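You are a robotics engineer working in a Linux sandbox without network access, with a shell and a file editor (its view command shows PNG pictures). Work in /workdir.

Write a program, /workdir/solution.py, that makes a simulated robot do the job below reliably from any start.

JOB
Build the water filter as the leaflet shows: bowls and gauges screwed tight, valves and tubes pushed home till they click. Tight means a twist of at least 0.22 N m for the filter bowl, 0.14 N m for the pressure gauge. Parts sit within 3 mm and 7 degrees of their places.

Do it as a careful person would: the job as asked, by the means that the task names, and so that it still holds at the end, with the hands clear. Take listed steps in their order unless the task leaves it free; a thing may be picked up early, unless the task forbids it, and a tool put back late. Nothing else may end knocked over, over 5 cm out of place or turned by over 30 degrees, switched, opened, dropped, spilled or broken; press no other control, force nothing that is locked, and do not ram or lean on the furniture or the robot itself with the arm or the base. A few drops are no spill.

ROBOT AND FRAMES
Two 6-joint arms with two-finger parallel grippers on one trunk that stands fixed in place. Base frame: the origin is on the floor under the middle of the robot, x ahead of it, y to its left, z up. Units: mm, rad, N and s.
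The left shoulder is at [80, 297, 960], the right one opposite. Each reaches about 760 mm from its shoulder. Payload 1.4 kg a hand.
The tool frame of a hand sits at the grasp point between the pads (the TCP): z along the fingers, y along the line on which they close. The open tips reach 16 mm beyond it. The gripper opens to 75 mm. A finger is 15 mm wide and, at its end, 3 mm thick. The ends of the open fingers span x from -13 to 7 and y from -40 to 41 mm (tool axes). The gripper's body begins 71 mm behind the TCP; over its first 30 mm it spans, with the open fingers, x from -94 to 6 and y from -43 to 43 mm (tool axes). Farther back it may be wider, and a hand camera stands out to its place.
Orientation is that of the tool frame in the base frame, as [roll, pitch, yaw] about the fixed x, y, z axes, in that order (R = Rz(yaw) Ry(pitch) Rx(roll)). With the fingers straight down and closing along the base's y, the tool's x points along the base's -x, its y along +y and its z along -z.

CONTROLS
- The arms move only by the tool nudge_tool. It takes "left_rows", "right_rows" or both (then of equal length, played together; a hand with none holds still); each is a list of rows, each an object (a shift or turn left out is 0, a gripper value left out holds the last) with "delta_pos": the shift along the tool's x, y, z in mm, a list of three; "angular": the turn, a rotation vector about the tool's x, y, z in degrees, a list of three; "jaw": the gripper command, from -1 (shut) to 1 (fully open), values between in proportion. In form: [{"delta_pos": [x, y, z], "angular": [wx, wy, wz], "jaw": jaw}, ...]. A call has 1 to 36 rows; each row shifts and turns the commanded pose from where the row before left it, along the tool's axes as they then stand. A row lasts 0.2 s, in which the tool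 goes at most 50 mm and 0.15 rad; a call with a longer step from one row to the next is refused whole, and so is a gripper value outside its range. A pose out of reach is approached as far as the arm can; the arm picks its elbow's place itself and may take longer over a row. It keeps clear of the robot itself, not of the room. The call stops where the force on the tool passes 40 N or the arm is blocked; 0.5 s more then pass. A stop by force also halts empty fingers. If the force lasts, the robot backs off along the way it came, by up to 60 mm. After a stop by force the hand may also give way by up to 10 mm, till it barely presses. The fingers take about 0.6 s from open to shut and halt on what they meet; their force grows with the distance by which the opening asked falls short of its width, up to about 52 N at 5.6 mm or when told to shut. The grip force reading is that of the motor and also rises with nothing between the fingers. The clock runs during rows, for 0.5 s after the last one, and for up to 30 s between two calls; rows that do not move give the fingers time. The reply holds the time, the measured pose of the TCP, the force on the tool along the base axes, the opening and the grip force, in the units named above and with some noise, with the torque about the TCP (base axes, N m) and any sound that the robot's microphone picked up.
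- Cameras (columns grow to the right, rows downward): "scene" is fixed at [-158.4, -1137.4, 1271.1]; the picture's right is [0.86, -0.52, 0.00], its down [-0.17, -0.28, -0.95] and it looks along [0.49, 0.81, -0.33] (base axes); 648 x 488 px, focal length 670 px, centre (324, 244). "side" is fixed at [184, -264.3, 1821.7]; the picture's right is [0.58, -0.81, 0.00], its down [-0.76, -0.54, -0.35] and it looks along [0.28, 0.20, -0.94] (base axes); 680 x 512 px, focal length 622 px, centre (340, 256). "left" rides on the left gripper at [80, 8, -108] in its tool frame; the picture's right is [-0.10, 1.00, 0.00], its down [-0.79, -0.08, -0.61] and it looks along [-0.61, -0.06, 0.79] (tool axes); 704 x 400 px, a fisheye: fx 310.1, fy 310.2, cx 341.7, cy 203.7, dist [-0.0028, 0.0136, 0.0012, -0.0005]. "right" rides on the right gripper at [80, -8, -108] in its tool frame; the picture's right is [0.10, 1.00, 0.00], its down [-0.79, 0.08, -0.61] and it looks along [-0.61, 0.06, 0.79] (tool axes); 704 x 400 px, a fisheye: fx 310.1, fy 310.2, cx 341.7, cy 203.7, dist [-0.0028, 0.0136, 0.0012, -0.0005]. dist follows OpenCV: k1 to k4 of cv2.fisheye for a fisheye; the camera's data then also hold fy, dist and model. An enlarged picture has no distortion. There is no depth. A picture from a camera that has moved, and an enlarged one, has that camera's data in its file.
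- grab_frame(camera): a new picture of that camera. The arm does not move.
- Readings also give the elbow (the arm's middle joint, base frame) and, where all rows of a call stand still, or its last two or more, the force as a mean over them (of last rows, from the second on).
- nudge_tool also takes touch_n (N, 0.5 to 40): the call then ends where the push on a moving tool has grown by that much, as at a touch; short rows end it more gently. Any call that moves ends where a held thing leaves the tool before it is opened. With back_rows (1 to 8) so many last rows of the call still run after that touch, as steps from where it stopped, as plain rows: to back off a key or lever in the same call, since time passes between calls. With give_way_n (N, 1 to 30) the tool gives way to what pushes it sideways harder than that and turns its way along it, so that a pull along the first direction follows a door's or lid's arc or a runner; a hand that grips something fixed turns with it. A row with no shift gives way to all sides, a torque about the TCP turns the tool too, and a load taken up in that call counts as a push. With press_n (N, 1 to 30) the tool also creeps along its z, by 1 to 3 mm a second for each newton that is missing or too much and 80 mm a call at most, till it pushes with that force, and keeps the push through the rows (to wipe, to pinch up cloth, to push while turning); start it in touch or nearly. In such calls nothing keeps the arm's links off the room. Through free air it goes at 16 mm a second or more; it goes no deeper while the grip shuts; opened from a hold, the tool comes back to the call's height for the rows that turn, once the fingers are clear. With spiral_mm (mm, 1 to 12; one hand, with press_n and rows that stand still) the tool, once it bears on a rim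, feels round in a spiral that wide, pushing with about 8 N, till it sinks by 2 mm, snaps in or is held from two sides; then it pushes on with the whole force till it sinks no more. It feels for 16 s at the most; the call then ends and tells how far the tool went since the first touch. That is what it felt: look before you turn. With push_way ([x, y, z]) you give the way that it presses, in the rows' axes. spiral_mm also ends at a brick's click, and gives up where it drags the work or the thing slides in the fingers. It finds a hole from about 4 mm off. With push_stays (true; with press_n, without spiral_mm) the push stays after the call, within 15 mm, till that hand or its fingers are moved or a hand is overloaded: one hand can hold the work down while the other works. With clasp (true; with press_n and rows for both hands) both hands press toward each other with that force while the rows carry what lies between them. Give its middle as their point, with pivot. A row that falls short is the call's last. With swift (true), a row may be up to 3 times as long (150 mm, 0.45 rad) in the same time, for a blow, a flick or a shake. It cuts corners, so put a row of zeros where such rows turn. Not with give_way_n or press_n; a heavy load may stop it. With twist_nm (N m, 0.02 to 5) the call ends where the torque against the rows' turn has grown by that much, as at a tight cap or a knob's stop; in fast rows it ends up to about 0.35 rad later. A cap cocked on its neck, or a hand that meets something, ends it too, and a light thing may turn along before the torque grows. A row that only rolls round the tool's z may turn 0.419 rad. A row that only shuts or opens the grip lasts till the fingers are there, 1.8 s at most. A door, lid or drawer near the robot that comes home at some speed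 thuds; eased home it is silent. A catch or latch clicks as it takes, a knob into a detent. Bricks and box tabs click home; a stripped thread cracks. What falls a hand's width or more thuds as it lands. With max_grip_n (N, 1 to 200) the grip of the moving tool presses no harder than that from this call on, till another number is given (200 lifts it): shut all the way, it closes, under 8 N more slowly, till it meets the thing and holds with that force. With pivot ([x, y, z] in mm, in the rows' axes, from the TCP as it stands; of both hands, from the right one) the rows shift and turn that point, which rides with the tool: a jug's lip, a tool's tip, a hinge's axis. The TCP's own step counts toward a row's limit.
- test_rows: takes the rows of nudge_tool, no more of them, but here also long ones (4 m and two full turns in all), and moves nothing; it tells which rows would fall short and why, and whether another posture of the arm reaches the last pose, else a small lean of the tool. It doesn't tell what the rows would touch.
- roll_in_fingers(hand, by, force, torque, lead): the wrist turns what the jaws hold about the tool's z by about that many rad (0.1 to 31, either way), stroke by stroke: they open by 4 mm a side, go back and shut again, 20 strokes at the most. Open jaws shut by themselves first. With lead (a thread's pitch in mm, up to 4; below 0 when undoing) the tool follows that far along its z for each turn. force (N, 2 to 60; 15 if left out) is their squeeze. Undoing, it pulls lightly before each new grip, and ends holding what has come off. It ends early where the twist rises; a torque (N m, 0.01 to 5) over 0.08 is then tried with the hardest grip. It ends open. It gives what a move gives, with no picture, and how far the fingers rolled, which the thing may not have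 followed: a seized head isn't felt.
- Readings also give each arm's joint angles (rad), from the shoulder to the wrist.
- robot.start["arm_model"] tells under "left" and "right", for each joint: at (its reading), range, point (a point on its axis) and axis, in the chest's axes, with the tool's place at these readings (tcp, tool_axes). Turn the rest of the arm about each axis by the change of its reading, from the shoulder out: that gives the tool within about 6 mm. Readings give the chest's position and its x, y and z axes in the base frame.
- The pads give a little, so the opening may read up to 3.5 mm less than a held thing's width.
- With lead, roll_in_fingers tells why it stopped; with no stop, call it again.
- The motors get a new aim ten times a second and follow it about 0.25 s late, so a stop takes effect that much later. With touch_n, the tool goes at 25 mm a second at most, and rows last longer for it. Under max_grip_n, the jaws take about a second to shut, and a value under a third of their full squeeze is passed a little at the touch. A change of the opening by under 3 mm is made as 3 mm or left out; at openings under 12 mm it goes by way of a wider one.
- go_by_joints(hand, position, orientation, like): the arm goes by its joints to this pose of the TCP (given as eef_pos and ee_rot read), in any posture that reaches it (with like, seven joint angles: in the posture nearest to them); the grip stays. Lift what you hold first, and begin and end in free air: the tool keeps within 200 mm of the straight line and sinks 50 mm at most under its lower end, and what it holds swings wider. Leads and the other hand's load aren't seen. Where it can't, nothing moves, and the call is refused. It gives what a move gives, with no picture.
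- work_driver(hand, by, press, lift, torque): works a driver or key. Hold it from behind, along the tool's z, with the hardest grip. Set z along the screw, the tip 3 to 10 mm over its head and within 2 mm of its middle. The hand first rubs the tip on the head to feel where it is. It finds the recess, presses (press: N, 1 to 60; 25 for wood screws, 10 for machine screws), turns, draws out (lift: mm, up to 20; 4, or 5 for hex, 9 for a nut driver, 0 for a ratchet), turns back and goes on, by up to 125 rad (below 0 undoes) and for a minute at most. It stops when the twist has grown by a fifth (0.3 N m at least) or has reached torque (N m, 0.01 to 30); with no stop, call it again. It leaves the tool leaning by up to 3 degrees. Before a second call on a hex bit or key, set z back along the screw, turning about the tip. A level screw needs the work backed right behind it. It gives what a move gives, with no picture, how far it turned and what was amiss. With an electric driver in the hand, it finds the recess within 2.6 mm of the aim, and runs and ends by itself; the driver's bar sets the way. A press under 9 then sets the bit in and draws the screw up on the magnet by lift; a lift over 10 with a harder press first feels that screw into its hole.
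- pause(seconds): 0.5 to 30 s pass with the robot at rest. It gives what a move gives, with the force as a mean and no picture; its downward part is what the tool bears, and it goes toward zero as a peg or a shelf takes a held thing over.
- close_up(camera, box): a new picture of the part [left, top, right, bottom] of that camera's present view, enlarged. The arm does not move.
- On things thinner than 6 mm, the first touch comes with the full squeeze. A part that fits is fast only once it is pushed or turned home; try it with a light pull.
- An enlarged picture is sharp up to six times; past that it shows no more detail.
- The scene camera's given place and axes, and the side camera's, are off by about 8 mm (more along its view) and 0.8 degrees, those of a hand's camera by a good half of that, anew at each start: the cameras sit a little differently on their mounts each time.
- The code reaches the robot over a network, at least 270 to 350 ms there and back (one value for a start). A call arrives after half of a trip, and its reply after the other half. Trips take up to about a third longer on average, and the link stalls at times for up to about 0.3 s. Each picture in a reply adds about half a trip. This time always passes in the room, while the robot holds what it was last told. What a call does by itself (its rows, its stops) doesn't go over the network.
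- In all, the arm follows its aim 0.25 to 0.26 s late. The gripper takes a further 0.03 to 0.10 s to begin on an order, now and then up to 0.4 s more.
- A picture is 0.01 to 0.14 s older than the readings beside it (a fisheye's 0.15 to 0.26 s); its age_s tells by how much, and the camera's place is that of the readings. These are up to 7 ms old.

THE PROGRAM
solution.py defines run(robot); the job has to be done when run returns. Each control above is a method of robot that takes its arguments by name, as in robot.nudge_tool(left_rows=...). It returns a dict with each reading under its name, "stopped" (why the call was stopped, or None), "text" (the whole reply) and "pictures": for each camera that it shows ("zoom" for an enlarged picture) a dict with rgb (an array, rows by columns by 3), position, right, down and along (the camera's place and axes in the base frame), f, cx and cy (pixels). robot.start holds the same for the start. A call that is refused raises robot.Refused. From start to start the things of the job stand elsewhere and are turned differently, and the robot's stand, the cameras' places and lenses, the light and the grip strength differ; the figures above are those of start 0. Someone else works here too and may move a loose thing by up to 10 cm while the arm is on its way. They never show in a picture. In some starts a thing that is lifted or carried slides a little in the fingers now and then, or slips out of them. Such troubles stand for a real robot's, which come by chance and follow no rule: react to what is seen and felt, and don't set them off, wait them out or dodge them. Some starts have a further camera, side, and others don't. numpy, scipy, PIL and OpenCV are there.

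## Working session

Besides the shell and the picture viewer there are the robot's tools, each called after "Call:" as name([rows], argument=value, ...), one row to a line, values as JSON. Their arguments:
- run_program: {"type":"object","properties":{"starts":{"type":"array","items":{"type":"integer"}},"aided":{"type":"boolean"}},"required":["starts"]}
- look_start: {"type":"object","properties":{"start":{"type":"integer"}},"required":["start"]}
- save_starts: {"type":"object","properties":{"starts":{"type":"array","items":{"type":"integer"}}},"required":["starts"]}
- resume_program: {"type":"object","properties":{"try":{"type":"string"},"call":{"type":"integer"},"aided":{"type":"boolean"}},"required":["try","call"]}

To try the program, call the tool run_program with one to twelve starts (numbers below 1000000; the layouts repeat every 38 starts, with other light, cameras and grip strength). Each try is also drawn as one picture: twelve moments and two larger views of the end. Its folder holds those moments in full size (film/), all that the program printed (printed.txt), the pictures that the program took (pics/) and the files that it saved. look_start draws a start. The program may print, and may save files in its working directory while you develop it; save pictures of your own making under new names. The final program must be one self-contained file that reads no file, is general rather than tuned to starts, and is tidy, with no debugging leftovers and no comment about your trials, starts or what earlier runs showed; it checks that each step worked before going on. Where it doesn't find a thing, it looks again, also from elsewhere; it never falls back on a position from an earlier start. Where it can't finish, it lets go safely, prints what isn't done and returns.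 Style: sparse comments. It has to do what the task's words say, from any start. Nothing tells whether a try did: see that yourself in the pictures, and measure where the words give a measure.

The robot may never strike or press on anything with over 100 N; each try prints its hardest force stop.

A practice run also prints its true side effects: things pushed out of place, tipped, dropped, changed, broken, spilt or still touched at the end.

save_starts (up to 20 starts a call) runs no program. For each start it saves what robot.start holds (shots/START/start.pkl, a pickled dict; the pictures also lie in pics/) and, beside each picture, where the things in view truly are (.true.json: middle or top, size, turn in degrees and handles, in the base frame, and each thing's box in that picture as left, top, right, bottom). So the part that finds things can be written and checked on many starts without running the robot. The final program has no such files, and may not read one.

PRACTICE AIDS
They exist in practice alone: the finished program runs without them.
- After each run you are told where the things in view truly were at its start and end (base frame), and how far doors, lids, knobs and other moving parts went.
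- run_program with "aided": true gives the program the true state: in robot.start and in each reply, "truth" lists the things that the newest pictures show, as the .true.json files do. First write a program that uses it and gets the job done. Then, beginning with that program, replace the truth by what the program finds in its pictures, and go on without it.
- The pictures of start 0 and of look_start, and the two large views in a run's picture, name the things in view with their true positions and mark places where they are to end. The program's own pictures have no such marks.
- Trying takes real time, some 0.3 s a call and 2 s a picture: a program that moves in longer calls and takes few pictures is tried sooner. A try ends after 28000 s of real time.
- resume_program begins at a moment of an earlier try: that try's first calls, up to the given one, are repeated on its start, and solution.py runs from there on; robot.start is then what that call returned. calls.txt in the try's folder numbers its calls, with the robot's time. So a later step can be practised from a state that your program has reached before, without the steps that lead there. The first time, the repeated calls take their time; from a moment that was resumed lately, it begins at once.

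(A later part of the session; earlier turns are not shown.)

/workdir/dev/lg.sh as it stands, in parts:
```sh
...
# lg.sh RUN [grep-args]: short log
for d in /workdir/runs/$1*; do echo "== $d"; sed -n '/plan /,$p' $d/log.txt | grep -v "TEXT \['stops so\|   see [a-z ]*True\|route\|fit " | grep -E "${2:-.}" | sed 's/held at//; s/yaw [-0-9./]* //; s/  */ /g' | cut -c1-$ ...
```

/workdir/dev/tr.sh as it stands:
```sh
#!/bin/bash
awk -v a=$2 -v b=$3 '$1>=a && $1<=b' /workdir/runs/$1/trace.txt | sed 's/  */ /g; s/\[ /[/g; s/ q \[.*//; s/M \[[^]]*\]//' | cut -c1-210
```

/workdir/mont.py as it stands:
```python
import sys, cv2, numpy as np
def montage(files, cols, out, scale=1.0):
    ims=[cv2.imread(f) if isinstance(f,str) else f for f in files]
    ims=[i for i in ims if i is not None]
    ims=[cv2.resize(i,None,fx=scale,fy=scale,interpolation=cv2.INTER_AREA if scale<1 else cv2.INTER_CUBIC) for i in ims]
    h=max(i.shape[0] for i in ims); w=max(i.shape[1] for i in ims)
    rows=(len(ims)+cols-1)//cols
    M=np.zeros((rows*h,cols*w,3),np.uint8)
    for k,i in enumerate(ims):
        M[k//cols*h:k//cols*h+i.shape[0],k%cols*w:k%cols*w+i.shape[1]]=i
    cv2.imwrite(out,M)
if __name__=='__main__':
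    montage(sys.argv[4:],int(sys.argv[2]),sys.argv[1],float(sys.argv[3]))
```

```bash
cd /workdir; tail -3 /tmp/mem.log; sort -n /tmp/mem.log | tail -1; for s in 38 39; do echo == $s; grep -v "TEXT \['stops so\|see [a-z ]* True\|route" runs/047_start$s/log.txt | sed 's/  */ /g; s/held at//; s/yaw [-0-9./]* //' | cut -c1-160 | sed -n '/surveyed/,$p' | head -34; done; grep -h "passed its limit" runs/047*/log.txt | cut -c1-130
```

```text
360 0.40
353 0.05
422 1.14
1470 1.23
== 38
[ 75 197s] surveyed; lost []
[ 75 199s] plan gasket at [-150. 88. 15.] c4.4 left h3 t25 270 seat 1.7s
[ 93 224s] hover 6 calls tol 1.2 left [-0.5 -0.4 -0.1] el 1.85
[ 95 228s] grip F [-4.2 2.1 2.2] M [ 0. -0.05 -0.07] gap 44.5 grip 1.3
[ 99 236s] see_held 0.0  [ 8.2 79.9 77.6] lean [ 0. -0.] err [158.2 -9.1 65.6] tilt 0.0/0
[ 99 236s] see_held 0.0  [ 8.2 79.9 77.6] lean [ 0. -0.] err [158.2 -9.1 65.6] tilt 0.0/0
[ 102 241s] see_held 0.0  [ 9.2 80.5 57.2] lean [-0.3 0.1] err [159.2 -8.5 45.2] tilt 0.3/0
[ 103 242s] see_held 0.0  [ 9.2 80.5 57.2] lean [-0.3 0.1] err [159.2 -8.5 45.2] tilt 0.3/0
[ 103 242s] see_held 0.0  [ 9.2 80.5 57.2] lean [-0.3 0.1] err [159.2 -8.5 45.2] tilt 0.3/0
[ 104 244s] see_held 0.0  [ 9.1 80.6 57.1] lean [-0.3 0.1] err [159.1 -8.4 45.1] tilt 0.3/0
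[ 105 245s] see_held 0.0  [ 9.1 80.6 57. ] lean [-0.3 0.1] err [159. -8.4 45. ] tilt 0.3/0
[ 105 245s] see_held 0.0  [ 9.1 80.6 57. ] lean [-0.3 0.1] err [159. -8.4 45. ] tilt 0.3/0
[ 106 247s] see_held 0.0  [ 9. 80.7 56.9] lean [-0.3 0.1] err [159. -8.3 44.9] tilt 0.3/0
[ 107 248s] see_held 0.0  [ 8.9 80.7 56.7] lean [-0.2 0.1] err [158.9 -8.3 44.7] tilt 0.3/0
[ 107 249s] see_held 0.0  [ 8.9 80.7 56.7] lean [-0.2 0.1] err [158.9 -8.3 44.7] tilt 0.3/0
[ 108 250s] see_held 0.0  [ 8.9 80.7 56.7] lean [-0.2 0.1] err [158.9 -8.3 44.7] tilt 0.2/0
[ 109 252s] see_held 0.0  [ 8.8 80.8 56.6] lean [-0.2 0.1] err [158.8 -8.2 44.6] tilt 0.2/0
[ 109 252s] see_held 0.0  [ 8.8 80.8 56.6] lean [-0.2 0.1] err [158.8 -8.2 44.6] tilt 0.2/0
[ 110 253s] see_held 0.0  [ 8.8 80.8 56.6] lean [-0.2 0.1] err [158.8 -8.2 44.6] tilt 0.2/0
[ 111 255s] see_held 0.0  [ 8.6 80.9 56.3] lean [-0.2 0.1] err [158.6 -8.1 44.3] tilt 0.2/0
[ 111 256s] see_held 0.0  [ 8.6 80.9 56.3] lean [-0.2 0.1] err [158.6 -8.1 44.3] tilt 0.2/0
[ 112 258s] see_held 0.0  [ 8.7 80.9 56.3] lean [-0.2 0.1] err [158.7 -8.1 44.3] tilt 0.2/0
[ 113 259s] see_held 0.0  [ 8.7 80.9 56.3] lean [-0.2 0.1] err [158.7 -8.1 44.3] tilt 0.2/0
[ 113 259s] see_held 0.0  [ 8.7 80.9 56.3] lean [-0.2 0.1] err [158.7 -8.1 44.3] tilt 0.2/0
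[ 113 259s] TROUBLE Trouble the part could not be lined up
[ 119 268s] see_held 0.0  [-144.2 84.3 43.6] lean [-0.8 0.3] err [ 5.7 -4.7 31.6] tilt 0.8/0
[ 119 268s] see_held 0.0  [-144.2 84.3 43.6] lean [-0.8 0.3] err [ 5.7 -4.7 31.6] tilt 0.8/0
[ 123 274s] plan gasket at [-150. -1. 15.] c5.6 right h3 t25 90 seat 1.4s
[ 139 305s] grip F [-2. -1.1 0.3] M [0. 0.06 0. ] gap 44.5 grip 0.6
[ 147 315s] hover 6 calls tol 4.0 left [-1.6 -1.4 -2.6] el 0.78
[ 148 318s] see_held 0.0  [ 7.5 -1.1 72.5] lean [ 0.6 -0.1] err [157.5 -1.2 60.5] tilt 0.7/0
[ 148 318s] see_held 0.0  [ 7.5 -1.1 72.5] lean [ 0.6 -0.1] err [157.5 -1.2 60.5] tilt 0.7/0
[ 152 325s] see_held 0.0  [ 9. 0.2 52.5] lean [-0.1 -0.5] err [159. 0.1 40.5] tilt 0.5/0
[ 153 327s] see_held 0.0  [ 9. 0.2 52.5] lean [-0.1 -0.5] err [159. 0.1 40.5] tilt 0.5/0
== 39
[ 79 199s] surveyed; lost []
[ 79 200s] plan gasket at [-149. 89. 15.] c4.2 left h3 t15 255 seat 1.0s
[ 92 225s] grip F [0.4 0.2 2. ] M [0.07 0.03 0.02] gap 44.9 grip 1.4
[ 97 238s] see_held 0.0  [ 5.7 80. 73.4] lean [ 1.1 -0. ] err [3.8 0. 6.4] tilt 1.1/1
[ 97 238s] see_held 0.4233576642335766  [20.6 75.7 48.7] lean [-7.1 0.5] err [ 18.2 -4.3 -18.3] tilt 7.2/1
[ 99 242s] TROUBLE Trouble the hand is held back
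[ 104 247s] STOP nudge_tool stopped in row 7 (left hand): the force on the tool passed its limit at 52 N (the readings are from after the stop); the commanded p
[ 107 252s] STOP nudge_tool stopped in row 2 (left hand): the force on the tool passed its limit at 241 N (the readings are from after the stop); the commanded 
[ 108 253s] STOP nudge_tool stopped in row 3 (left hand): the force on the tool passed its limit at 40 N (the readings are from after the stop); the commanded p
[ 109 253s] STOP nudge_tool stopped in row 2 (left hand): the force on the tool passed its limit at 53 N (the readings are from after the stop); the commanded p
[ 109 255s] plan gasket at [-150. -0. 15.] c4.4 left h3 t25 270 seat 1.0s
[ 110 257s] STOP nudge_tool stopped in row 3 (left hand): the force on the tool passed its limit at 72 N (the readings are from after the stop); the commanded p
[ 110 257s] TROUBLE Trouble the arm met something on its way
[ 111 258s] STOP nudge_tool stopped in row 3 (left hand): the force on the tool passed its limit at 48 N (the readings are from after the stop); the commanded p
[ 112 259s] STOP nudge_tool stopped in row 2 (left hand): the force on the tool passed its limit at 110 N (the readings are from after the stop); the commanded 
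[ 112 261s] plan gasket at [-149. -87. 15.] c7.6 left h3 t25 270 seat 1.6s
[ 124 280s] grip F [-1.7 1.8 2. ] M [-0.01 -0.06 -0.03] gap 44.2 grip 0.0
[ 128 291s] see_held 0.0  [ 8.4 -82.8 77.2] lean [0.3 0.3] err [ 1.4 -4.8 8.2] tilt 0.4/0
[ 128 291s] see_held 0.0  [ 8.4 -82.8 77.2] lean [0.3 0.3] err [ 1.4 -4.8 8.2] tilt 0.4/0
[ 132 302s] see_held 0.9836065573770492  [ 7.9 -79.9 42.2] lean [-14. 7.9] err [ 0.2 -0.4 -0.9] tilt 16.3/17
[ 133 305s] STOP nudge_tool stopped in row 9 (left hand): the force on the tool passed its limit at 40 N (the readings are from after the stop); the commanded p
[ 134 306s] TROUBLE Trouble the hand is held back
[ 142 321s] plan gasket at [-148. 0. 15.] c4.2 left h3 t20 270 seat 0.9s
[ 145 327s] see gasket False 
[ 155 342s] grip F [0.6 0.3 0.5] M [ 0.04 -0.01 -0.01] gap 44.5 grip 1.7
[ 160 350s] see_held 0.0  [11.4 78.9 75.9] lean [-0.2 0.4] err [11.4 -1.1 31.9] tilt 0.4/30
[ 160 351s] see_held 0.0  [11.4 78.9 75.9] lean [-0.2 0.4] err [11.4 -1.1 31.9] tilt 0.4/30
[ 165 356s] see_held 0.0  [ 9.7 79.3 54.4] lean [-0.4 -0.4] err [ 8.6 -4.7 11.4] tilt 0.6/30
[ 166 358s] see_held 0.0  [ 9.7 79.3 54.4] lean [-0.4 -0.4] err [ 8.6 -4.7 11.4] tilt 0.6/30
[ 166 358s] see_held 0.0  [ 9.7 79.3 54.4] lean [-0.4 -0.4] err [ 8.6 -4.7 11.4] tilt 0.6/30
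[ 170 363s] see_held 0.0  [10.3 79. 56.1] lean [-0.6 -0.4] err [ 9.3 -5.1 13.1] tilt 0.7/30
[ 171 364s] see_held 0.0  [10.3 79. 56.1] lean [-0.6 -0.4] err [ 9.2 -5. 13.1] tilt 0.7/30
[ 171 365s] see_held 0.0  [10.3 79. 56.1] lean [-0.6 -0.4] err [ 9.2 -5. 13.1] tilt 0.7/30
[ 174 368s] see_held 0.0  [ 9.8 79. 56.1] lean [-0.5 -0.4] err [ 8.7 -5. 13.1] tilt 0.7/30
[ 287   590s]    STOP nudge_tool stopped in row 7 (left hand): the force on the tool passed its limit at 43 N (the readings are fr
[ 104   247s]    STOP nudge_tool stopped in row 7 (left hand): the force on the tool passed its limit at 52 N (the readings are fr
[ 107   252s]    STOP nudge_tool stopped in row 2 (left hand): the force on the tool passed its limit at 241 N (the readings are f
[ 108   253s]    STOP nudge_tool stopped in row 3 (left hand): the force on the tool passed its limit at 40 N (the readings are fr
[ 109   253s]    STOP nudge_tool stopped in row 2 (left hand): the force on the tool passed its limit at 53 N (the readings are fr
[ 110   257s]    STOP nudge_tool stopped in row 3 (left hand): the force on the tool passed its limit at 72 N (the readings are fr
[ 111   258s]    STOP nudge_tool stopped in row 3 (left hand): the force on the tool passed its limit at 48 N (the readings are fr
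[ 112   259s]    STOP nudge_tool stopped in row 2 (left hand): the force on the tool passed its limit at 110 N (the readings are f
[ 133   305s]    STOP nudge_tool stopped in row 9 (left hand): the force on the tool passed its limit at 40 N (the readings are fr
[ 784  1772s]    STOP nudge_tool stopped in row 3 (right hand): the force on the tool passed its limit at 44 N (the readings are f
[ 179   351s]    STOP nudge_tool stopped in row 7 (right hand): the force on the tool passed its limit at 45 N (the readings are f
[ 129   302s]    STOP nudge_tool stopped in row 1 (right hand): the force on the tool passed its limit at 40 N (the readings are f
[ 573  1206s]    STOP nudge_tool stopped in row 7 (right hand): the force on the tool passed its limit at 43 N (the readings are f
[ 133   291s]    STOP nudge_tool stopped in row 2 (right hand): the force on the tool passed its limit at 41 N (the readings are f
[ 241   485s]    STOP nudge_tool stopped in row 7 (right hand): the force on the tool passed its limit at 43 N (the readings are f
```

```bash
cd /workdir; awk '$1>=92 && $1<=113' runs/047_start39/trace.txt | sed 's/  */ /g; s/\[ /[/g; s/M \[[^]]*\]//; s/follow<//' | cut -c1-250; echo; dev/tr.sh 047_start38 93 97;  grep -h "TEXT" runs/047_start39/log.txt | sed -n '1,400p' | awk -F'[][ ]+' '$2>=97 && $2<=112' | cut -c1-260 | head -20
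```

```text
92 l grip<take<place 2 at [-148.5 89.5 24. ] moved [0. -0.1 -0.1 0. -0. -0. ] short [-0.3 -1.3 -0.5 -0.4 0.1 0.4] F [0.4 0.2 2. ]  gap 44.9 grip 1.4 room 1.7 q [-0.36 0.61 1.91 0.53 -0.26 -1.51]
93 l line<lift 6 at [-150. 89.9 51.4] moved [-1.5 0.3 27.4 0.2 0.6 -0. ] short [0.4 0. 3.2 -0.1 -0.3 -0. ] F [0.8 0.5 -4. ]  gap 44.9 grip 1.7 room 21.8 q [-0.36 0.55 1.88 0.63 -0.26 -1.51]
94 l travel<bring 19 at [3.2 77.2 86.9] moved [153.2 -12.7 35.5 1.5 -0.1 89.4] short [-0.8 2.2 -0.8 0.3 -0. 0.8] F [2.2 0. 1.7]  gap 44.5 grip 0.5 room 14.8 q [-0.28 1.02 0.88 0.92 0.01 -0.03]
95 l creep<hover<settle 2 at [2.7 81.4 85.5] moved [-0.5 4.2 -1.4 0.1 0.3 0.6] short [0.9 0.2 0.6 0.3 -0.1 0.5] F [4.4 -1.8 -0.1]  gap 44.5 grip 1.4 room 17.8 q [-0.27 1.02 0.89 0.92 0.01 -0.03]
98 l line<settle 10 at [-19.5 88.1 77.1] moved [-23.1 6.8 -8.4 1.6 11.2 0.1] short [13.9 -4.4 17.4 -1.3 -3.6 -0.7] F [8.5 -2.1 -1.1]  gap 44.9 grip 0.0 room 16.1 q [-0.26 1.24 0.51 1.28 -0.02 -0.03]
99 l relax<ease<settle 2 at [-19.6 88.4 75.3] moved [-0.1 0.3 -1.8 0. -0.2 0. ] short [-0.2 0.1 0.9 -0. 0.3 -0. ] F [8.7 -2.2 -1.2]  gap 44.9 grip 0.0 room 15.1 q [-0.26 1.22 0.54 1.26 -0.01 -0.03]
100 l relax<withdraw<attempt 2 at [-16.3 87.4 79.4] moved [3.4 -0.9 4.1 -0.2 -0.7 -0.1] short [-3.1 0.7 -3.2 0.2 0.6 0.1] F [-8.6 1.4 -0.4]  gap 44.9 grip 0.0 room 16.5 q [-0.26 1.23 0.51 1.27 -0.01 -0.03]
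101 l line<lift 8 at [-41.4 95. 56.3] moved [-25.2 7.6 -23.1 1.8 7.4 0.1] short [21.1 -6.6 52.1 -1.7 -7. -0.2] F [-8.9 2.8 -0.8]  gap 44.9 grip 0.0 room 9.3 q [-0.26 1.3 0.5 1.35 -0.02 -0.03]
102 l relax<let_go<lift 2 at [-37.5 95.4 56.1] moved [4. 0.4 -0.2 -0.1 -1. 0.1] short [-4.5 -0.5 -0.6 0.1 1.2 -0.2] F [-8.2 1.7 0.6]  gap 44.9 grip 0.1 room 9.2 q [-0.26 1.29 0.5 1.33 -0.01 -0.03]
103 l relax<let_go<lift 2 at [-40. 96. 53.8] moved [-2.5 0.6 -2.4 0.2 0.7 0. ] short [2.9 -0.6 3.1 -0.2 -0.8 -0.1] F [-4.1 1. -0.8]  gap 69.0 grip 0.0 room 6.3 q [-0.26 1.3 0.51 1.34 -0.01 -0.03]
104 l line<let_go 10 at [-34.6 97.8 47.8] moved [5.4 1.8 -5.9 0.7 -1. 0. ] short [-10.8 3.5 53.6 -0.7 1.5 0. ] F [0.6 -0.9 0.2]  gap 69.0 grip 0.0 room 1.0 q [-0.26 1.32 0.48 1.32 0. -0.03]
105 l relax<back_off<withdraw 2 at [-43. 99.5 28.5] moved [-8.4 1.7 -19.3 1.2 3.4 1.3] short [8.6 -2.2 19.2 -1.2 -3.5 -1.4] F [-2.3 -0.5 -4.1]  gap 69.0 grip 0.1 room -13.0 q [-0.26 1.48 0.24 1.47 0.01 -0.01]
106 l back_off<withdraw 7 at [-84.8 101.9 30.5] moved [-41.8 2.4 2. 2.6 9.5 -0.8] short [33.1 -11.9 34.9 -2.6 -9.1 1.5] F [-9.4 2.2 1.9]  gap 69.0 grip 0.0 room -3.5 q [-0.28 1.4 0.47 1.5 0. -0. ]
107 l back_off<withdraw 8 at [-71. 103.6 9.7] moved [13.8 1.6 -20.9 0.4 -2.3 -9.3] short [-26.3 2.6 61.6 -0.3 2.8 9.3] F [-21.2 2.8 3.2]  gap 69.4 grip 3.8 room -13.7 q [-0.3 1.52 0.29 1.51 0.06 -0.14]
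108 l back_off<withdraw 10 at [-63.7 100.1 14.2] moved [7.3 -3.5 4.5 -0.9 -1.9 0.2] short [-23.2 -4.2 30.6 0.7 1.4 0.3] F [0.7 0.5 15.5]  gap 68.7 grip 0.0 room -13.0 q [-0.3 1.53 0.24 1.52 0.05 -0.13]
109 r relax<back_off<withdraw 2 at [-328.3 -550.7 373.6] moved [-0.3 0.3 1.6 -0.1 -0.2 -0.1] short [0.2 -0.3 -1.6 0.2 0.1 0. ] F [0.2 0.9 0.2]  gap 75.1 grip 0.1 room 25.0 q [-0.74 -0.3 1.59 1.36 -0.01 -0.01]
110 l travel<face 11 at [-19.6 84.2 54.6] moved [44.1 -15.9 40.4 -6.1 -11.5 0.6] short [-114.7 -83.2 73.3 -0.4 8.4 35. ] F [-2.4 1.6 15.2]  gap 68.3 grip 0.0 room 8.1 q [-0.29 1.4 0.26 1.39 0.01 -0.14]
111 l relax<back_off<withdraw 2 at [6.9 76.5 89.1] moved [26.5 -7.7 34.6 -2.4 -8. -0.1] short [-26.7 9.4 -34.4 2.4 8.2 0.3] F [-1.3 1.2 34.9]  gap 68.7 grip 0.0 room 25.0 q [-0.29 1.29 0.34 1.27 0.01 -0.14]
112 r relax<back_off<withdraw 2 at [-328.3 -550.7 373.7] moved [-0. -0. 0.1 0. -0. -0.1] short [0.2 0.2 -0.1 -0. 0. 0.1] F [0.4 1.5 0.4]  gap 75.1 grip 0.2 room 25.0 q [-0.74 -0.3 1.59 1.36 -0.01 -0.01]
113 l travel<face 16 at [-171.5 -107.8 105. ] moved [-178.4 -184.3 15.8 6.5 5.4 -57.6] short [14.8 -7.7 24.8 -1.8 -6.7 -1.1] F [2.9 -3.6 -1.8]  gap 69.0 grip 0.0 room 25.0 q [-0.85 0.95 0.94 1.15 0.01 -0.59]

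93 l creep<hover<settle 2 at [-149. 90.2 23.7] moved [0.3 0.5 0.1 0. 0. 0.1] short [1.9 1.2 -1.5 0.2 0.1 0.5] F [-1.2 0. 2.2]  gap 69.0 grip 0.1 room 12.5
94 l grip<take<place 1 at [-147.7 89.5 23.5] moved [1.3 -0.7 -0.2 -0.1 -0.1 0. ] short [0.7 1.9 -1.1 0.2 0.2 0.5] F [-4.7 1.9 3. ]  gap 44.5 grip 1.3 room 1.2
95 l grip<take<place 2 at [-147.7 89.5 23.5] moved [0. 0. 0. 0. 0. 0.] short [0.3 1.1 -0.9 0.2 0.1 0.3] F [-4.2 2.1 2.2]  gap 44.5 grip 1.3 room 1.2
96 l follow<line<lift 7 at [-150.5 90.9 51.5] moved [-2.8 1.5 28. 0.3 0.6 -0.1] short [1.5 0.1 1.6 -0. -0.1 0.2] F [2.1 -0.5 -3.2]  gap 44.5 grip 0.3 room 21.9
97 l follow<travel<bring 13 at [5.5 83. 90.1] moved [156. -8. 38.6 0.3 -0.8 44.5] short [-1.5 0.2 -4.1 0.2 0.7 0.9] F [-5.1 2.4 1.1]  gap 44.5 grip 0.0 room 19.3
```

```bash
cd /workdir; python3 dev/show.py 047_start39 3 0.55 97r 97 128r 132 047_start38:99r 047_start38:102r
```

```text
(no output)
```

View /tmp/m.png

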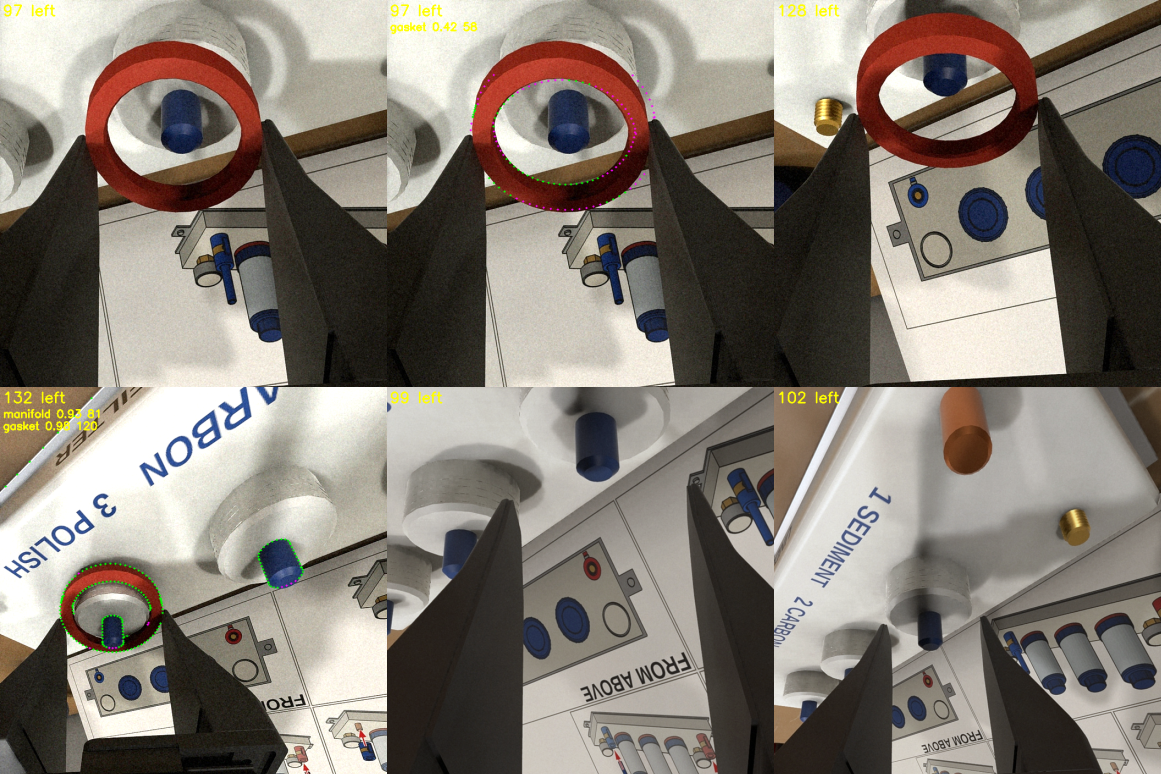

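```bash
cd /workdir; ls dev; wc -l dev/p[0-8]*.py; cat dev/p0_base.py dev/p2_kin.py dev/p3_things.py
```

```text
__pycache__
a1.py
ba0.py
ba1.py
ba2.py
build.sh
c1.py
c2.py
c3.py
c4.py
cams006.pkl
devsol.sh
dv.py
e1.py
e2.py
e3.py
ev.py
f1.py
f2.py
f3.py
f4.py
g3.py
g4.py
g5.py
geo.py
gm.py
gm2.py
gm3.py
gm4.py
hooks.py
k1.py
kc.py
kc2.py
kc_fn.py
kin0.py
lg.sh
p0_base.py
p1_vision.py
p2_kin.py
p3_things.py
p4_arm.py
p5_bench.py
p6_plan.py
p7_hand.py
p8_job.py
pl1.py
pl2.py
pl3.py
pl4.py
pl5.py
pl6.py
pl7.py
pl8.py
q1.py
r1.py
r2.py
rec.py
show.py
sub.py
sv.py
sv2.py
sv3.py
sv4.py
t1.py
tr.py
tr.sh
v1.py
v2.py
wb.py
yaws.py
  103 dev/p0_base.py
  342 dev/p1_vision.py
   56 dev/p2_kin.py
  153 dev/p3_things.py
  244 dev/p4_arm.py
  339 dev/p5_bench.py
  177 dev/p6_plan.py
  139 dev/p7_hand.py
  222 dev/p8_job.py
 1775 total
"""Builds the water filter: gaskets, cartridges, bowls, gauges, valves, tubes. Units are mm, rad and N."""
import collections
import contextlib
import copy
import functools
import itertools

import cv2
import numpy as np
from scipy.spatial import ConvexHull
from scipy.spatial.transform import Rotation

DEG = np.pi / 180
X, Y, Z = np.eye(3)
BENCH_X, BENCH_Y = (-255, 295), (-550, 550)


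class Trouble(Exception):
    """A step did not work out; the caller looks again and retries."""


# ---------------------------------------------------------------- poses

def unit(v):
    v = np.asarray(v, float)
    return v / np.maximum(np.linalg.norm(v, axis=-1, keepdims=True), 1e-12)


def norm(v):
    return np.linalg.norm(v, axis=-1)


def wrap(a):
    return (a + np.pi) % (2 * np.pi) - np.pi


def shift(x=0.0, y=0.0, z=0.0):
    p = np.stack(np.broadcast_arrays(x, y, z), -1)
    T = np.tile(np.eye(4), p.shape[:-1] + (1, 1))
    T[..., :3, 3] = p
    return T


def turn(axis, a):
    a = np.asarray(a, float)
    i, j = (axis + 1) % 3, (axis + 2) % 3
    T = np.tile(np.eye(4), a.shape + (1, 1))
    T[..., i, i] = T[..., j, j] = np.cos(a)
    T[..., j, i], T[..., i, j] = np.sin(a), -np.sin(a)
    return T


def rx(a):
    return turn(0, a)


def ry(a):
    return turn(1, a)


def rz(a):
    return turn(2, a)


def inv(T):
    return np.linalg.inv(T)


def apply(T, p):
    return np.asarray(p, float) @ np.swapaxes(T[..., :3, :3], -1, -2) + (T[:3, 3] if T.ndim == 2 else T[..., None, :3, 3])


def motion(d, pivot=(0, 0, 0)):
    """The pose change of a shift d[:3] and a rotation vector d[3:] about the pivot."""
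    T = np.tile(np.eye(4), d.shape[:-1] + (1, 1))
    T[..., :3, :3] = Rotation.from_rotvec(d[..., 3:]).as_matrix()
    T[..., :3, 3] = d[..., :3] + pivot - T[..., :3, :3] @ pivot
    return T


def between(A, B):
    """Shift and rotation vector, in outer axes, that take pose A to pose B."""
    turned = Rotation.from_matrix(B[..., :3, :3] @ np.swapaxes(A[..., :3, :3], -1, -2))
    return np.concatenate([B[..., :3, 3] - A[..., :3, 3], turned.as_rotvec()], -1)


def moved(T, d):
    return motion(np.asarray(d, float), T[:3, 3]) @ T


def spread(mm, deg, axes=None):
    """Covariance of a pose change, from standard deviations along the given axes."""
    S = np.diag(np.r_[np.broadcast_to(mm, 3), np.broadcast_to(deg, 3) * DEG] ** 2.0)
    if axes is None:
        return S
    B = np.kron(np.eye(2), axes[:3, :3])
    return B @ S @ B.T


def grid(*axes):
    return [a.ravel() for a in np.meshgrid(*axes, indexing='ij')]


# ---------------------------------------------------------------- arm geometry

UPPER, FORE, BEND, WRIST, SHOULDER = 264.0, 252.3, 0.2403, 74.0, 20.0
TOOL = np.array([44.0, 0, 166.4])
# the elbow stays bent: a nearly straight arm aims badly
LOW = np.array([-1.75, -1.5, 0.56, -1.536, -1.53, -2.059])
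HIGH = np.array([1.75, 2.0, 3.0, 1.536, 1.53, 2.059])
AXES = np.array([Z, Y, Y, Y, -X, -Z])
MASSES = [(1, 1.47, (0, 0, 130)), (2, 0.98, (0, 0, 125)), (3, 0.47, (-40, 0, 60)), (4, 0.37, (0, 0, 35)), (5, 0.7, (0, 0, 80))]


def chain(base, q):
    """The six joint frames and the tool frame."""
    q = np.moveaxis(np.asarray(q, float), -1, 0)
    links = [rz(q[0]), shift(SHOULDER) @ ry(q[1]), shift(z=UPPER) @ ry(q[2] - BEND), shift(z=FORE) @ ry(q[3] + BEND),
             shift(z=WRIST) @ rx(-q[4]), rz(-q[5]), shift(*TOOL)]
    return list(itertools.accumulate(links, np.matmul, initial=base))[1:]


def solve(base, T):
    """Joint angles for tool poses; out of reach, those of the stretched arm."""
    T = inv(base) @ T
    w = T[..., :3, 3] - T[..., :3, :3] @ TOOL
    q0 = np.arctan2(w[..., 1], w[..., 0])
    R = rz(-q0) @ T
    pitch = np.arctan2(R[..., 0, 2], R[..., 2, 2]) % (2 * np.pi)
    r, z = norm(w[..., :2]) - SHOULDER - WRIST * np.sin(pitch), w[..., 2] - WRIST * np.cos(pitch)
    elbow = np.arccos(np.clip((r * r + z * z - UPPER ** 2 - FORE ** 2) / (2 * UPPER * FORE), -1, 1))
    q1 = np.arctan2(r, z) - np.arctan2(FORE * np.sin(elbow), UPPER + FORE * np.cos(elbow))
    return np.stack([q0, q1, elbow + BEND, pitch - q1 - elbow - BEND, np.arcsin(np.clip(R[..., 1, 2], -1, 1)),
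                     np.arctan2(-R[..., 1, 0], R[..., 1, 1])], -1)


def slack(q):
    """How far the joints are from their limits."""
    return np.minimum(q - LOW, HIGH - q).min(-1)


def weight_torques(frames):
    return np.array([sum(9.81e-3 * m * np.cross(apply(frames[k], c) - F[:3, 3], -Z) @ F[:3, :3] @ AXES[j]
                         for k, m, c in MASSES if k >= j) for j, F in enumerate(frames[:6])])


def aim(heading, tilt, spin=0.0):
    """A tool orientation: fingers down, then tilted toward the heading with the camera underneath."""
    return rz(heading) @ ry(np.pi - tilt) @ rz(spin)


def camera_mount(side):
    along = unit([-80, -8 * side, 104])
    right = unit(np.array([-0.0985 * side, 1, 0]) - along * (along @ [-0.0985 * side, 1, 0]))
    T = shift(80, 8 * side, -108)
    T[:3, :3] = np.c_[right, np.cross(along, right), along]
    return T


# ---------------------------------------------------------------- the things, in the manifold's frame (z = 0 on the bench)

DECK, NECK_TOP, NOZZLE_TOP, STUB_TOP, STUD_TOP = 30.0, 49.4, 64.5, 49.7, 40.8
NECKS = [(8.5, 80), (8.5, 0), (8.5, -80)]
STUDS = [(29.2, 148), (29.2, -148)]
STUBS = [(-32.7, 148), (-32.7, -148)]

MANIFOLD = Body([box((-55, 55), (-175, 175), (4, DECK), 'white', 0), box((-57.3, 57.3), (-179.5, 179.5), (1, 4), 'steel')]
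                + [box((-12, 12), (y, y * 203 / 175), (0, 7), 'steel', 0) for y in (175, -175)]
                + [Rod(20.7, DECK, NECK_TOP, 'white', p) for p in NECKS]
                + [Rod(5.6, NECK_TOP, NOZZLE_TOP - 1.2, 'blue', p) for p in NECKS]
                + [Rod(6.08, DECK, STUB_TOP, 'copper', p) for p in STUBS]
                + [Rod(4.86, DECK, STUD_TOP - 2, 'brass', p) for p in STUDS], np.eye(4))
LEAFLET = Body([Block([(x, y, z) for y in (-210, 210) for x, z in ((0, 0), (150, 261), (152, 260), (3, 0))], 'white')], None,
               [Block([(x, y, z) for y in (-214, 214) for x, z in ((-4, 0), (148, 265), (205, 265), (205, 0))], 'white')])
WALL = Body([], np.eye(4), [box((BENCH_X[1], 400), (-900, 900), (0, 900), 'any')])
STAND = [box((-150, 40), (-100, 100), (700, 1400), 'any'), box((-150, 190), (-470, 470), (600, 850), 'any'),
         *(Rod(55, 850, 1000, 'any', (60, y)) for y in (300, -300))]
RACK = Body([box((-21, 21), (-124, 124), (0, 5), 'wood', 0)]
            + [box((7 * s, 14.5 * s), (-124, 124), (4, 12), 'wood', 0) for s in (1, -1)])
STUMP = Body([Rod(17, 0, 20, 'wood', seen=0)])
HOLDER = Body([box((-50, 50), (-17, 17), (0, 20), 'wood', 0)])


HEADINGS = np.arange(24) * 15 * DEG


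class Kind(Body):
    """A sort of part, standing on its z = 0 end.

    rests: poses in which it can be found, the usual one first; probes: (x, y, z, toward the eye, sideways, weight, paint) to spot it by;
    grips: (height, width, tilts in degrees, how far the grasp point stays short of the axis).
    """

    def __init__(self, name, solids, hull, rests, probes, grips, force=200.0, shut=0.0, round=True):
        super().__init__(solids, None, hull)
        self.name, self.rests, self.probes, self.force, self.shut, self.round = name, rests, probes, force, shut, round
        self.height = max(s.z1 for s in self.hull if isinstance(s, Rod))
        grips = np.array([(h, w, t * DEG, b) for h, w, tilts, b in grips for t in tilts])
        self.levels, self.widths, self.tilts, short = grips.T
        self.grasps = shift(z=self.levels[:, None]) @ aim(HEADINGS, self.tilts[:, None]) @ shift(z=-short[:, None])


def lying(radius, height, roll=0.0):
    return shift(z=radius) @ ry(90 * DEG) @ rz(roll * DEG) @ shift(z=-height / 2)


def disc(r, z, paint, weight=1.0):
    return [(r * np.cos(a), r * np.sin(a), z, 0, 0, weight, paint) for a in np.arange(6) * 60 * DEG]


def flank(r, heights, paint):
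    return [(0, 0, z, *probe, paint) for z in heights for probe in ((r, 0, 1), (0, r + 7, -0.4), (0, -r - 7, -0.4))]


def cartridge(name, paint):
    solids = [Rod(17.5, 0, 5.5, 'grey'), Rod(17.5, 5.5, 80, paint), Rod(17.5, 80, 85, 'grey'), Rod(8.75, 84, 85.1, paint)]
    return Kind(name, solids, [Rod(17.5, 0, 85, paint)], [shift(), lying(17.5, 85)],
                flank(17.5, (15, 30, 45, 60, 72), paint) + disc(13, 85, 'grey'),
                [(68, 35, range(-60, 91, 10), 2), (55, 35, range(-90, 91, 15), 2)])


def valve(name, paint):
    solids = [Rod(13, 0, 18, paint), Rod(13, 18, 30, 'nut'), Rod(13, 30, 48, paint),
              box((-20.2, -17), (-3.4, 3.4), (12.2, 37.8), paint)]
    return Kind(name, solids, [Rod(13, 0, 48, paint), box((-20.5, -12), (-3.6, 3.6), (12, 38), paint)],
                [lying(13, 48, -120), lying(13, 48, 120), shift()], flank(13, (5, 13, 35, 43), paint) + flank(13, [24], 'nut'),
                [(38, 26, range(-60, 71, 10), 5), (42, 26, [*range(-60, 71, 5), -90, 90], 11), (8, 26, range(110, 251, 20), 11)], round=False)


def tube(name, paint):
    return Kind(name, [Rod(6.3, 0, 75, paint)], None, [shift(z=4), lying(6.3, 75)], flank(6.3, (28, 40, 52, 64, 72), paint),
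                [(62, 12.5, range(-60, 91, 10), 3), (62, 12.5, range(-70, 91, 20), 11)])


GASKET = Kind('gasket', [Rod(28, 0, 6, 'rubber', bore=21.9)], None, [shift(z=12), shift()], disc(25, 6, 'rubber') + disc(11, 6, 'rubber', -0.7),
              [(3, 56, range(0, 51, 5), 10), (11, 56, range(10, 51, 10), 8)], force=6.0, shut=45.0)
CARTRIDGES = [cartridge('sediment cartridge', 'paper'), cartridge('carbon cartridge', 'dark'),
              cartridge('polishing cartridge', 'green')]
BOWL = Kind('bowl', [Rod(28, 0, 15.7, 'blue', bore=22.2), Rod(24, 15.7, 103.5, 'glass', seen=0), Rod(25.9, 103.5, 107.8, 'blue'),
                     Rod(16.9, 107.8, 127, 'blue')],
            [Rod(28, 0, 15.7, 'blue'), Rod(26, 15.7, 108.5, 'blue'), Rod(17, 108.5, 127, 'blue')], [lying(27, 127), shift()],
            flank(28, (4, 12), 'blue') + flank(17, (114, 123), 'blue') + flank(22, (40, 60, 80), 'glass'),
            [(124, 34, range(-90, 91, 10), 8), (88, 52, range(-100, 101, 10), 3), (64, 52, range(-150, 151, 15), 11),
             (8, 56, range(100, 261, 10), 8)])
GAUGE = Kind('gauge', [Rod(12.2, 0, 14, 'nut'), Rod(18.5, 14, 33.9, 'case', seen=9), Rod(20, 15.5, 32.5, 'case', seen=9),
                       Rod(17.72, 33.95, 34, 'white')], [Rod(13, 0, 14, 'nut'), Rod(20, 14, 34, 'case')], [shift()],
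             disc(9, 34, 'white') + disc(27, 34, 'white', -0.7), [(26, 40, range(-50, 66, 5), 8)])
VALVES = [valve('inlet valve', 'red'), valve('outlet valve', 'azure')]
TUBES = [tube('inlet tube', 'red'), tube('outlet tube', 'azure')]


class Part(Body):
    """One loose part; T is None while its place is not known; home is how it last rested, gripped how it lay in the hand."""

    def __init__(self, kind):
        super().__init__(kind.solids, None, kind.hull)
        self.kind, self.home, self.gripped = kind, kind.rests[0], None
        self.doubt, self.sure, self.fast, self.fitted = 0.0, kind.round, False, False


# ---------------------------------------------------------------- the hand

# z, back edge x, inner and outer y beyond the half opening
FINGER = np.array([(16, -5.8, 0, 2.6), (-10.5, -25.8, 0, 7.2), (-55, -72, 4.7, 25.5)])
FRONT = 6.5


@functools.lru_cache(8)
def hand_body(gap):
    def section(z, back, inner, outer):
        return [(FRONT, inner, z), (FRONT, outer, z), (back, inner, z), (back, inner + 2, z)]
    fingers = [Block((np.array(section(*a) + section(*b)) + Y * gap / 2) * [1, s, 1], 'dark')
               for s in (1, -1) for a, b in zip(FINGER, FINGER[1:])]
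    return Body(fingers + [box((-94, 6), (-55, 55), (-100, -56), 'dark', 0)])


@functools.lru_cache(32)
def hand_balls(gap, side):
    """Balls (x, y, z, radius) in the tool frame that cover the hand and its camera."""
    balls = []
    for z in (16, 10, 3, -4, -10.5, -22, -33, -44, -55):
        back, inner, outer = (np.interp(-z, -FINGER[:, 0], FINGER[:, k]) for k in (1, 2, 3))
        for u in np.linspace(0, 1, min(int((FRONT - back) / 8) + 2, 5)):
            for y in (inner, outer + u * (inner + 2 - outer))[:1 if u == 1 else 2]:
                balls += [(FRONT + u * (back - FRONT), s * (gap / 2 + y), z, 0) for s in (1, -1)]
    balls += [(x, s * (gap / 2 + 25), z, 1) for x in np.linspace(-95, FRONT, 9) for z in (-56, -68) for s in (1, -1)]
    balls += [(x, y, -74, 18) for x in (-79, -56, -32, -9) for y in (-36, -12, 12, 36)]
    balls += [(-44, 0, z, 42) for z in (-105, -135, -165)] + [(-85, 0, -166, 36)]
    return np.array(balls + [(80, 8 * side, -108, 21), (88, 8 * side, -119, 21), (45, 0, -108, 14), (15, 0, -105, 18)])


@functools.cache
def part_balls(kind):
    """Points on a part's hull."""
    rings = [(s.r * np.cos(a), s.r * np.sin(a), z, 0) for s in kind.hull if isinstance(s, Rod)
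             for z in np.linspace(s.z0, s.z1, int((s.z1 - s.z0) / 25) + 2) for a in np.arange(8) * 45 * DEG]
    return np.array(rings + [(*c, 0) for s in kind.hull if isinstance(s, Block) for c in s.corners])


def clearance(centres, radii, bodies, floor=0.0, far=25.0):
    """For each row of ball centres, the least distance to the bodies and the floor (at most far)."""
    points, size = centres.reshape(-1, 3), np.broadcast_to(radii, centres.shape[:-1]).ravel()
    gap = np.minimum(points[:, 2] - floor - size, far)
    square, largest = np.einsum('ij,ij->i', points, points), size.max(initial=0)
    for body in bodies:
        c = body.centre
        near = np.flatnonzero(square - 2 * points @ c + c @ c < (body.radius + far + largest) ** 2)
        if len(near):
            gap[near] = np.minimum(gap[near], body.gap(points[near]) - size[near])
    return gap.reshape(centres.shape[:-1]).min(-1)
```

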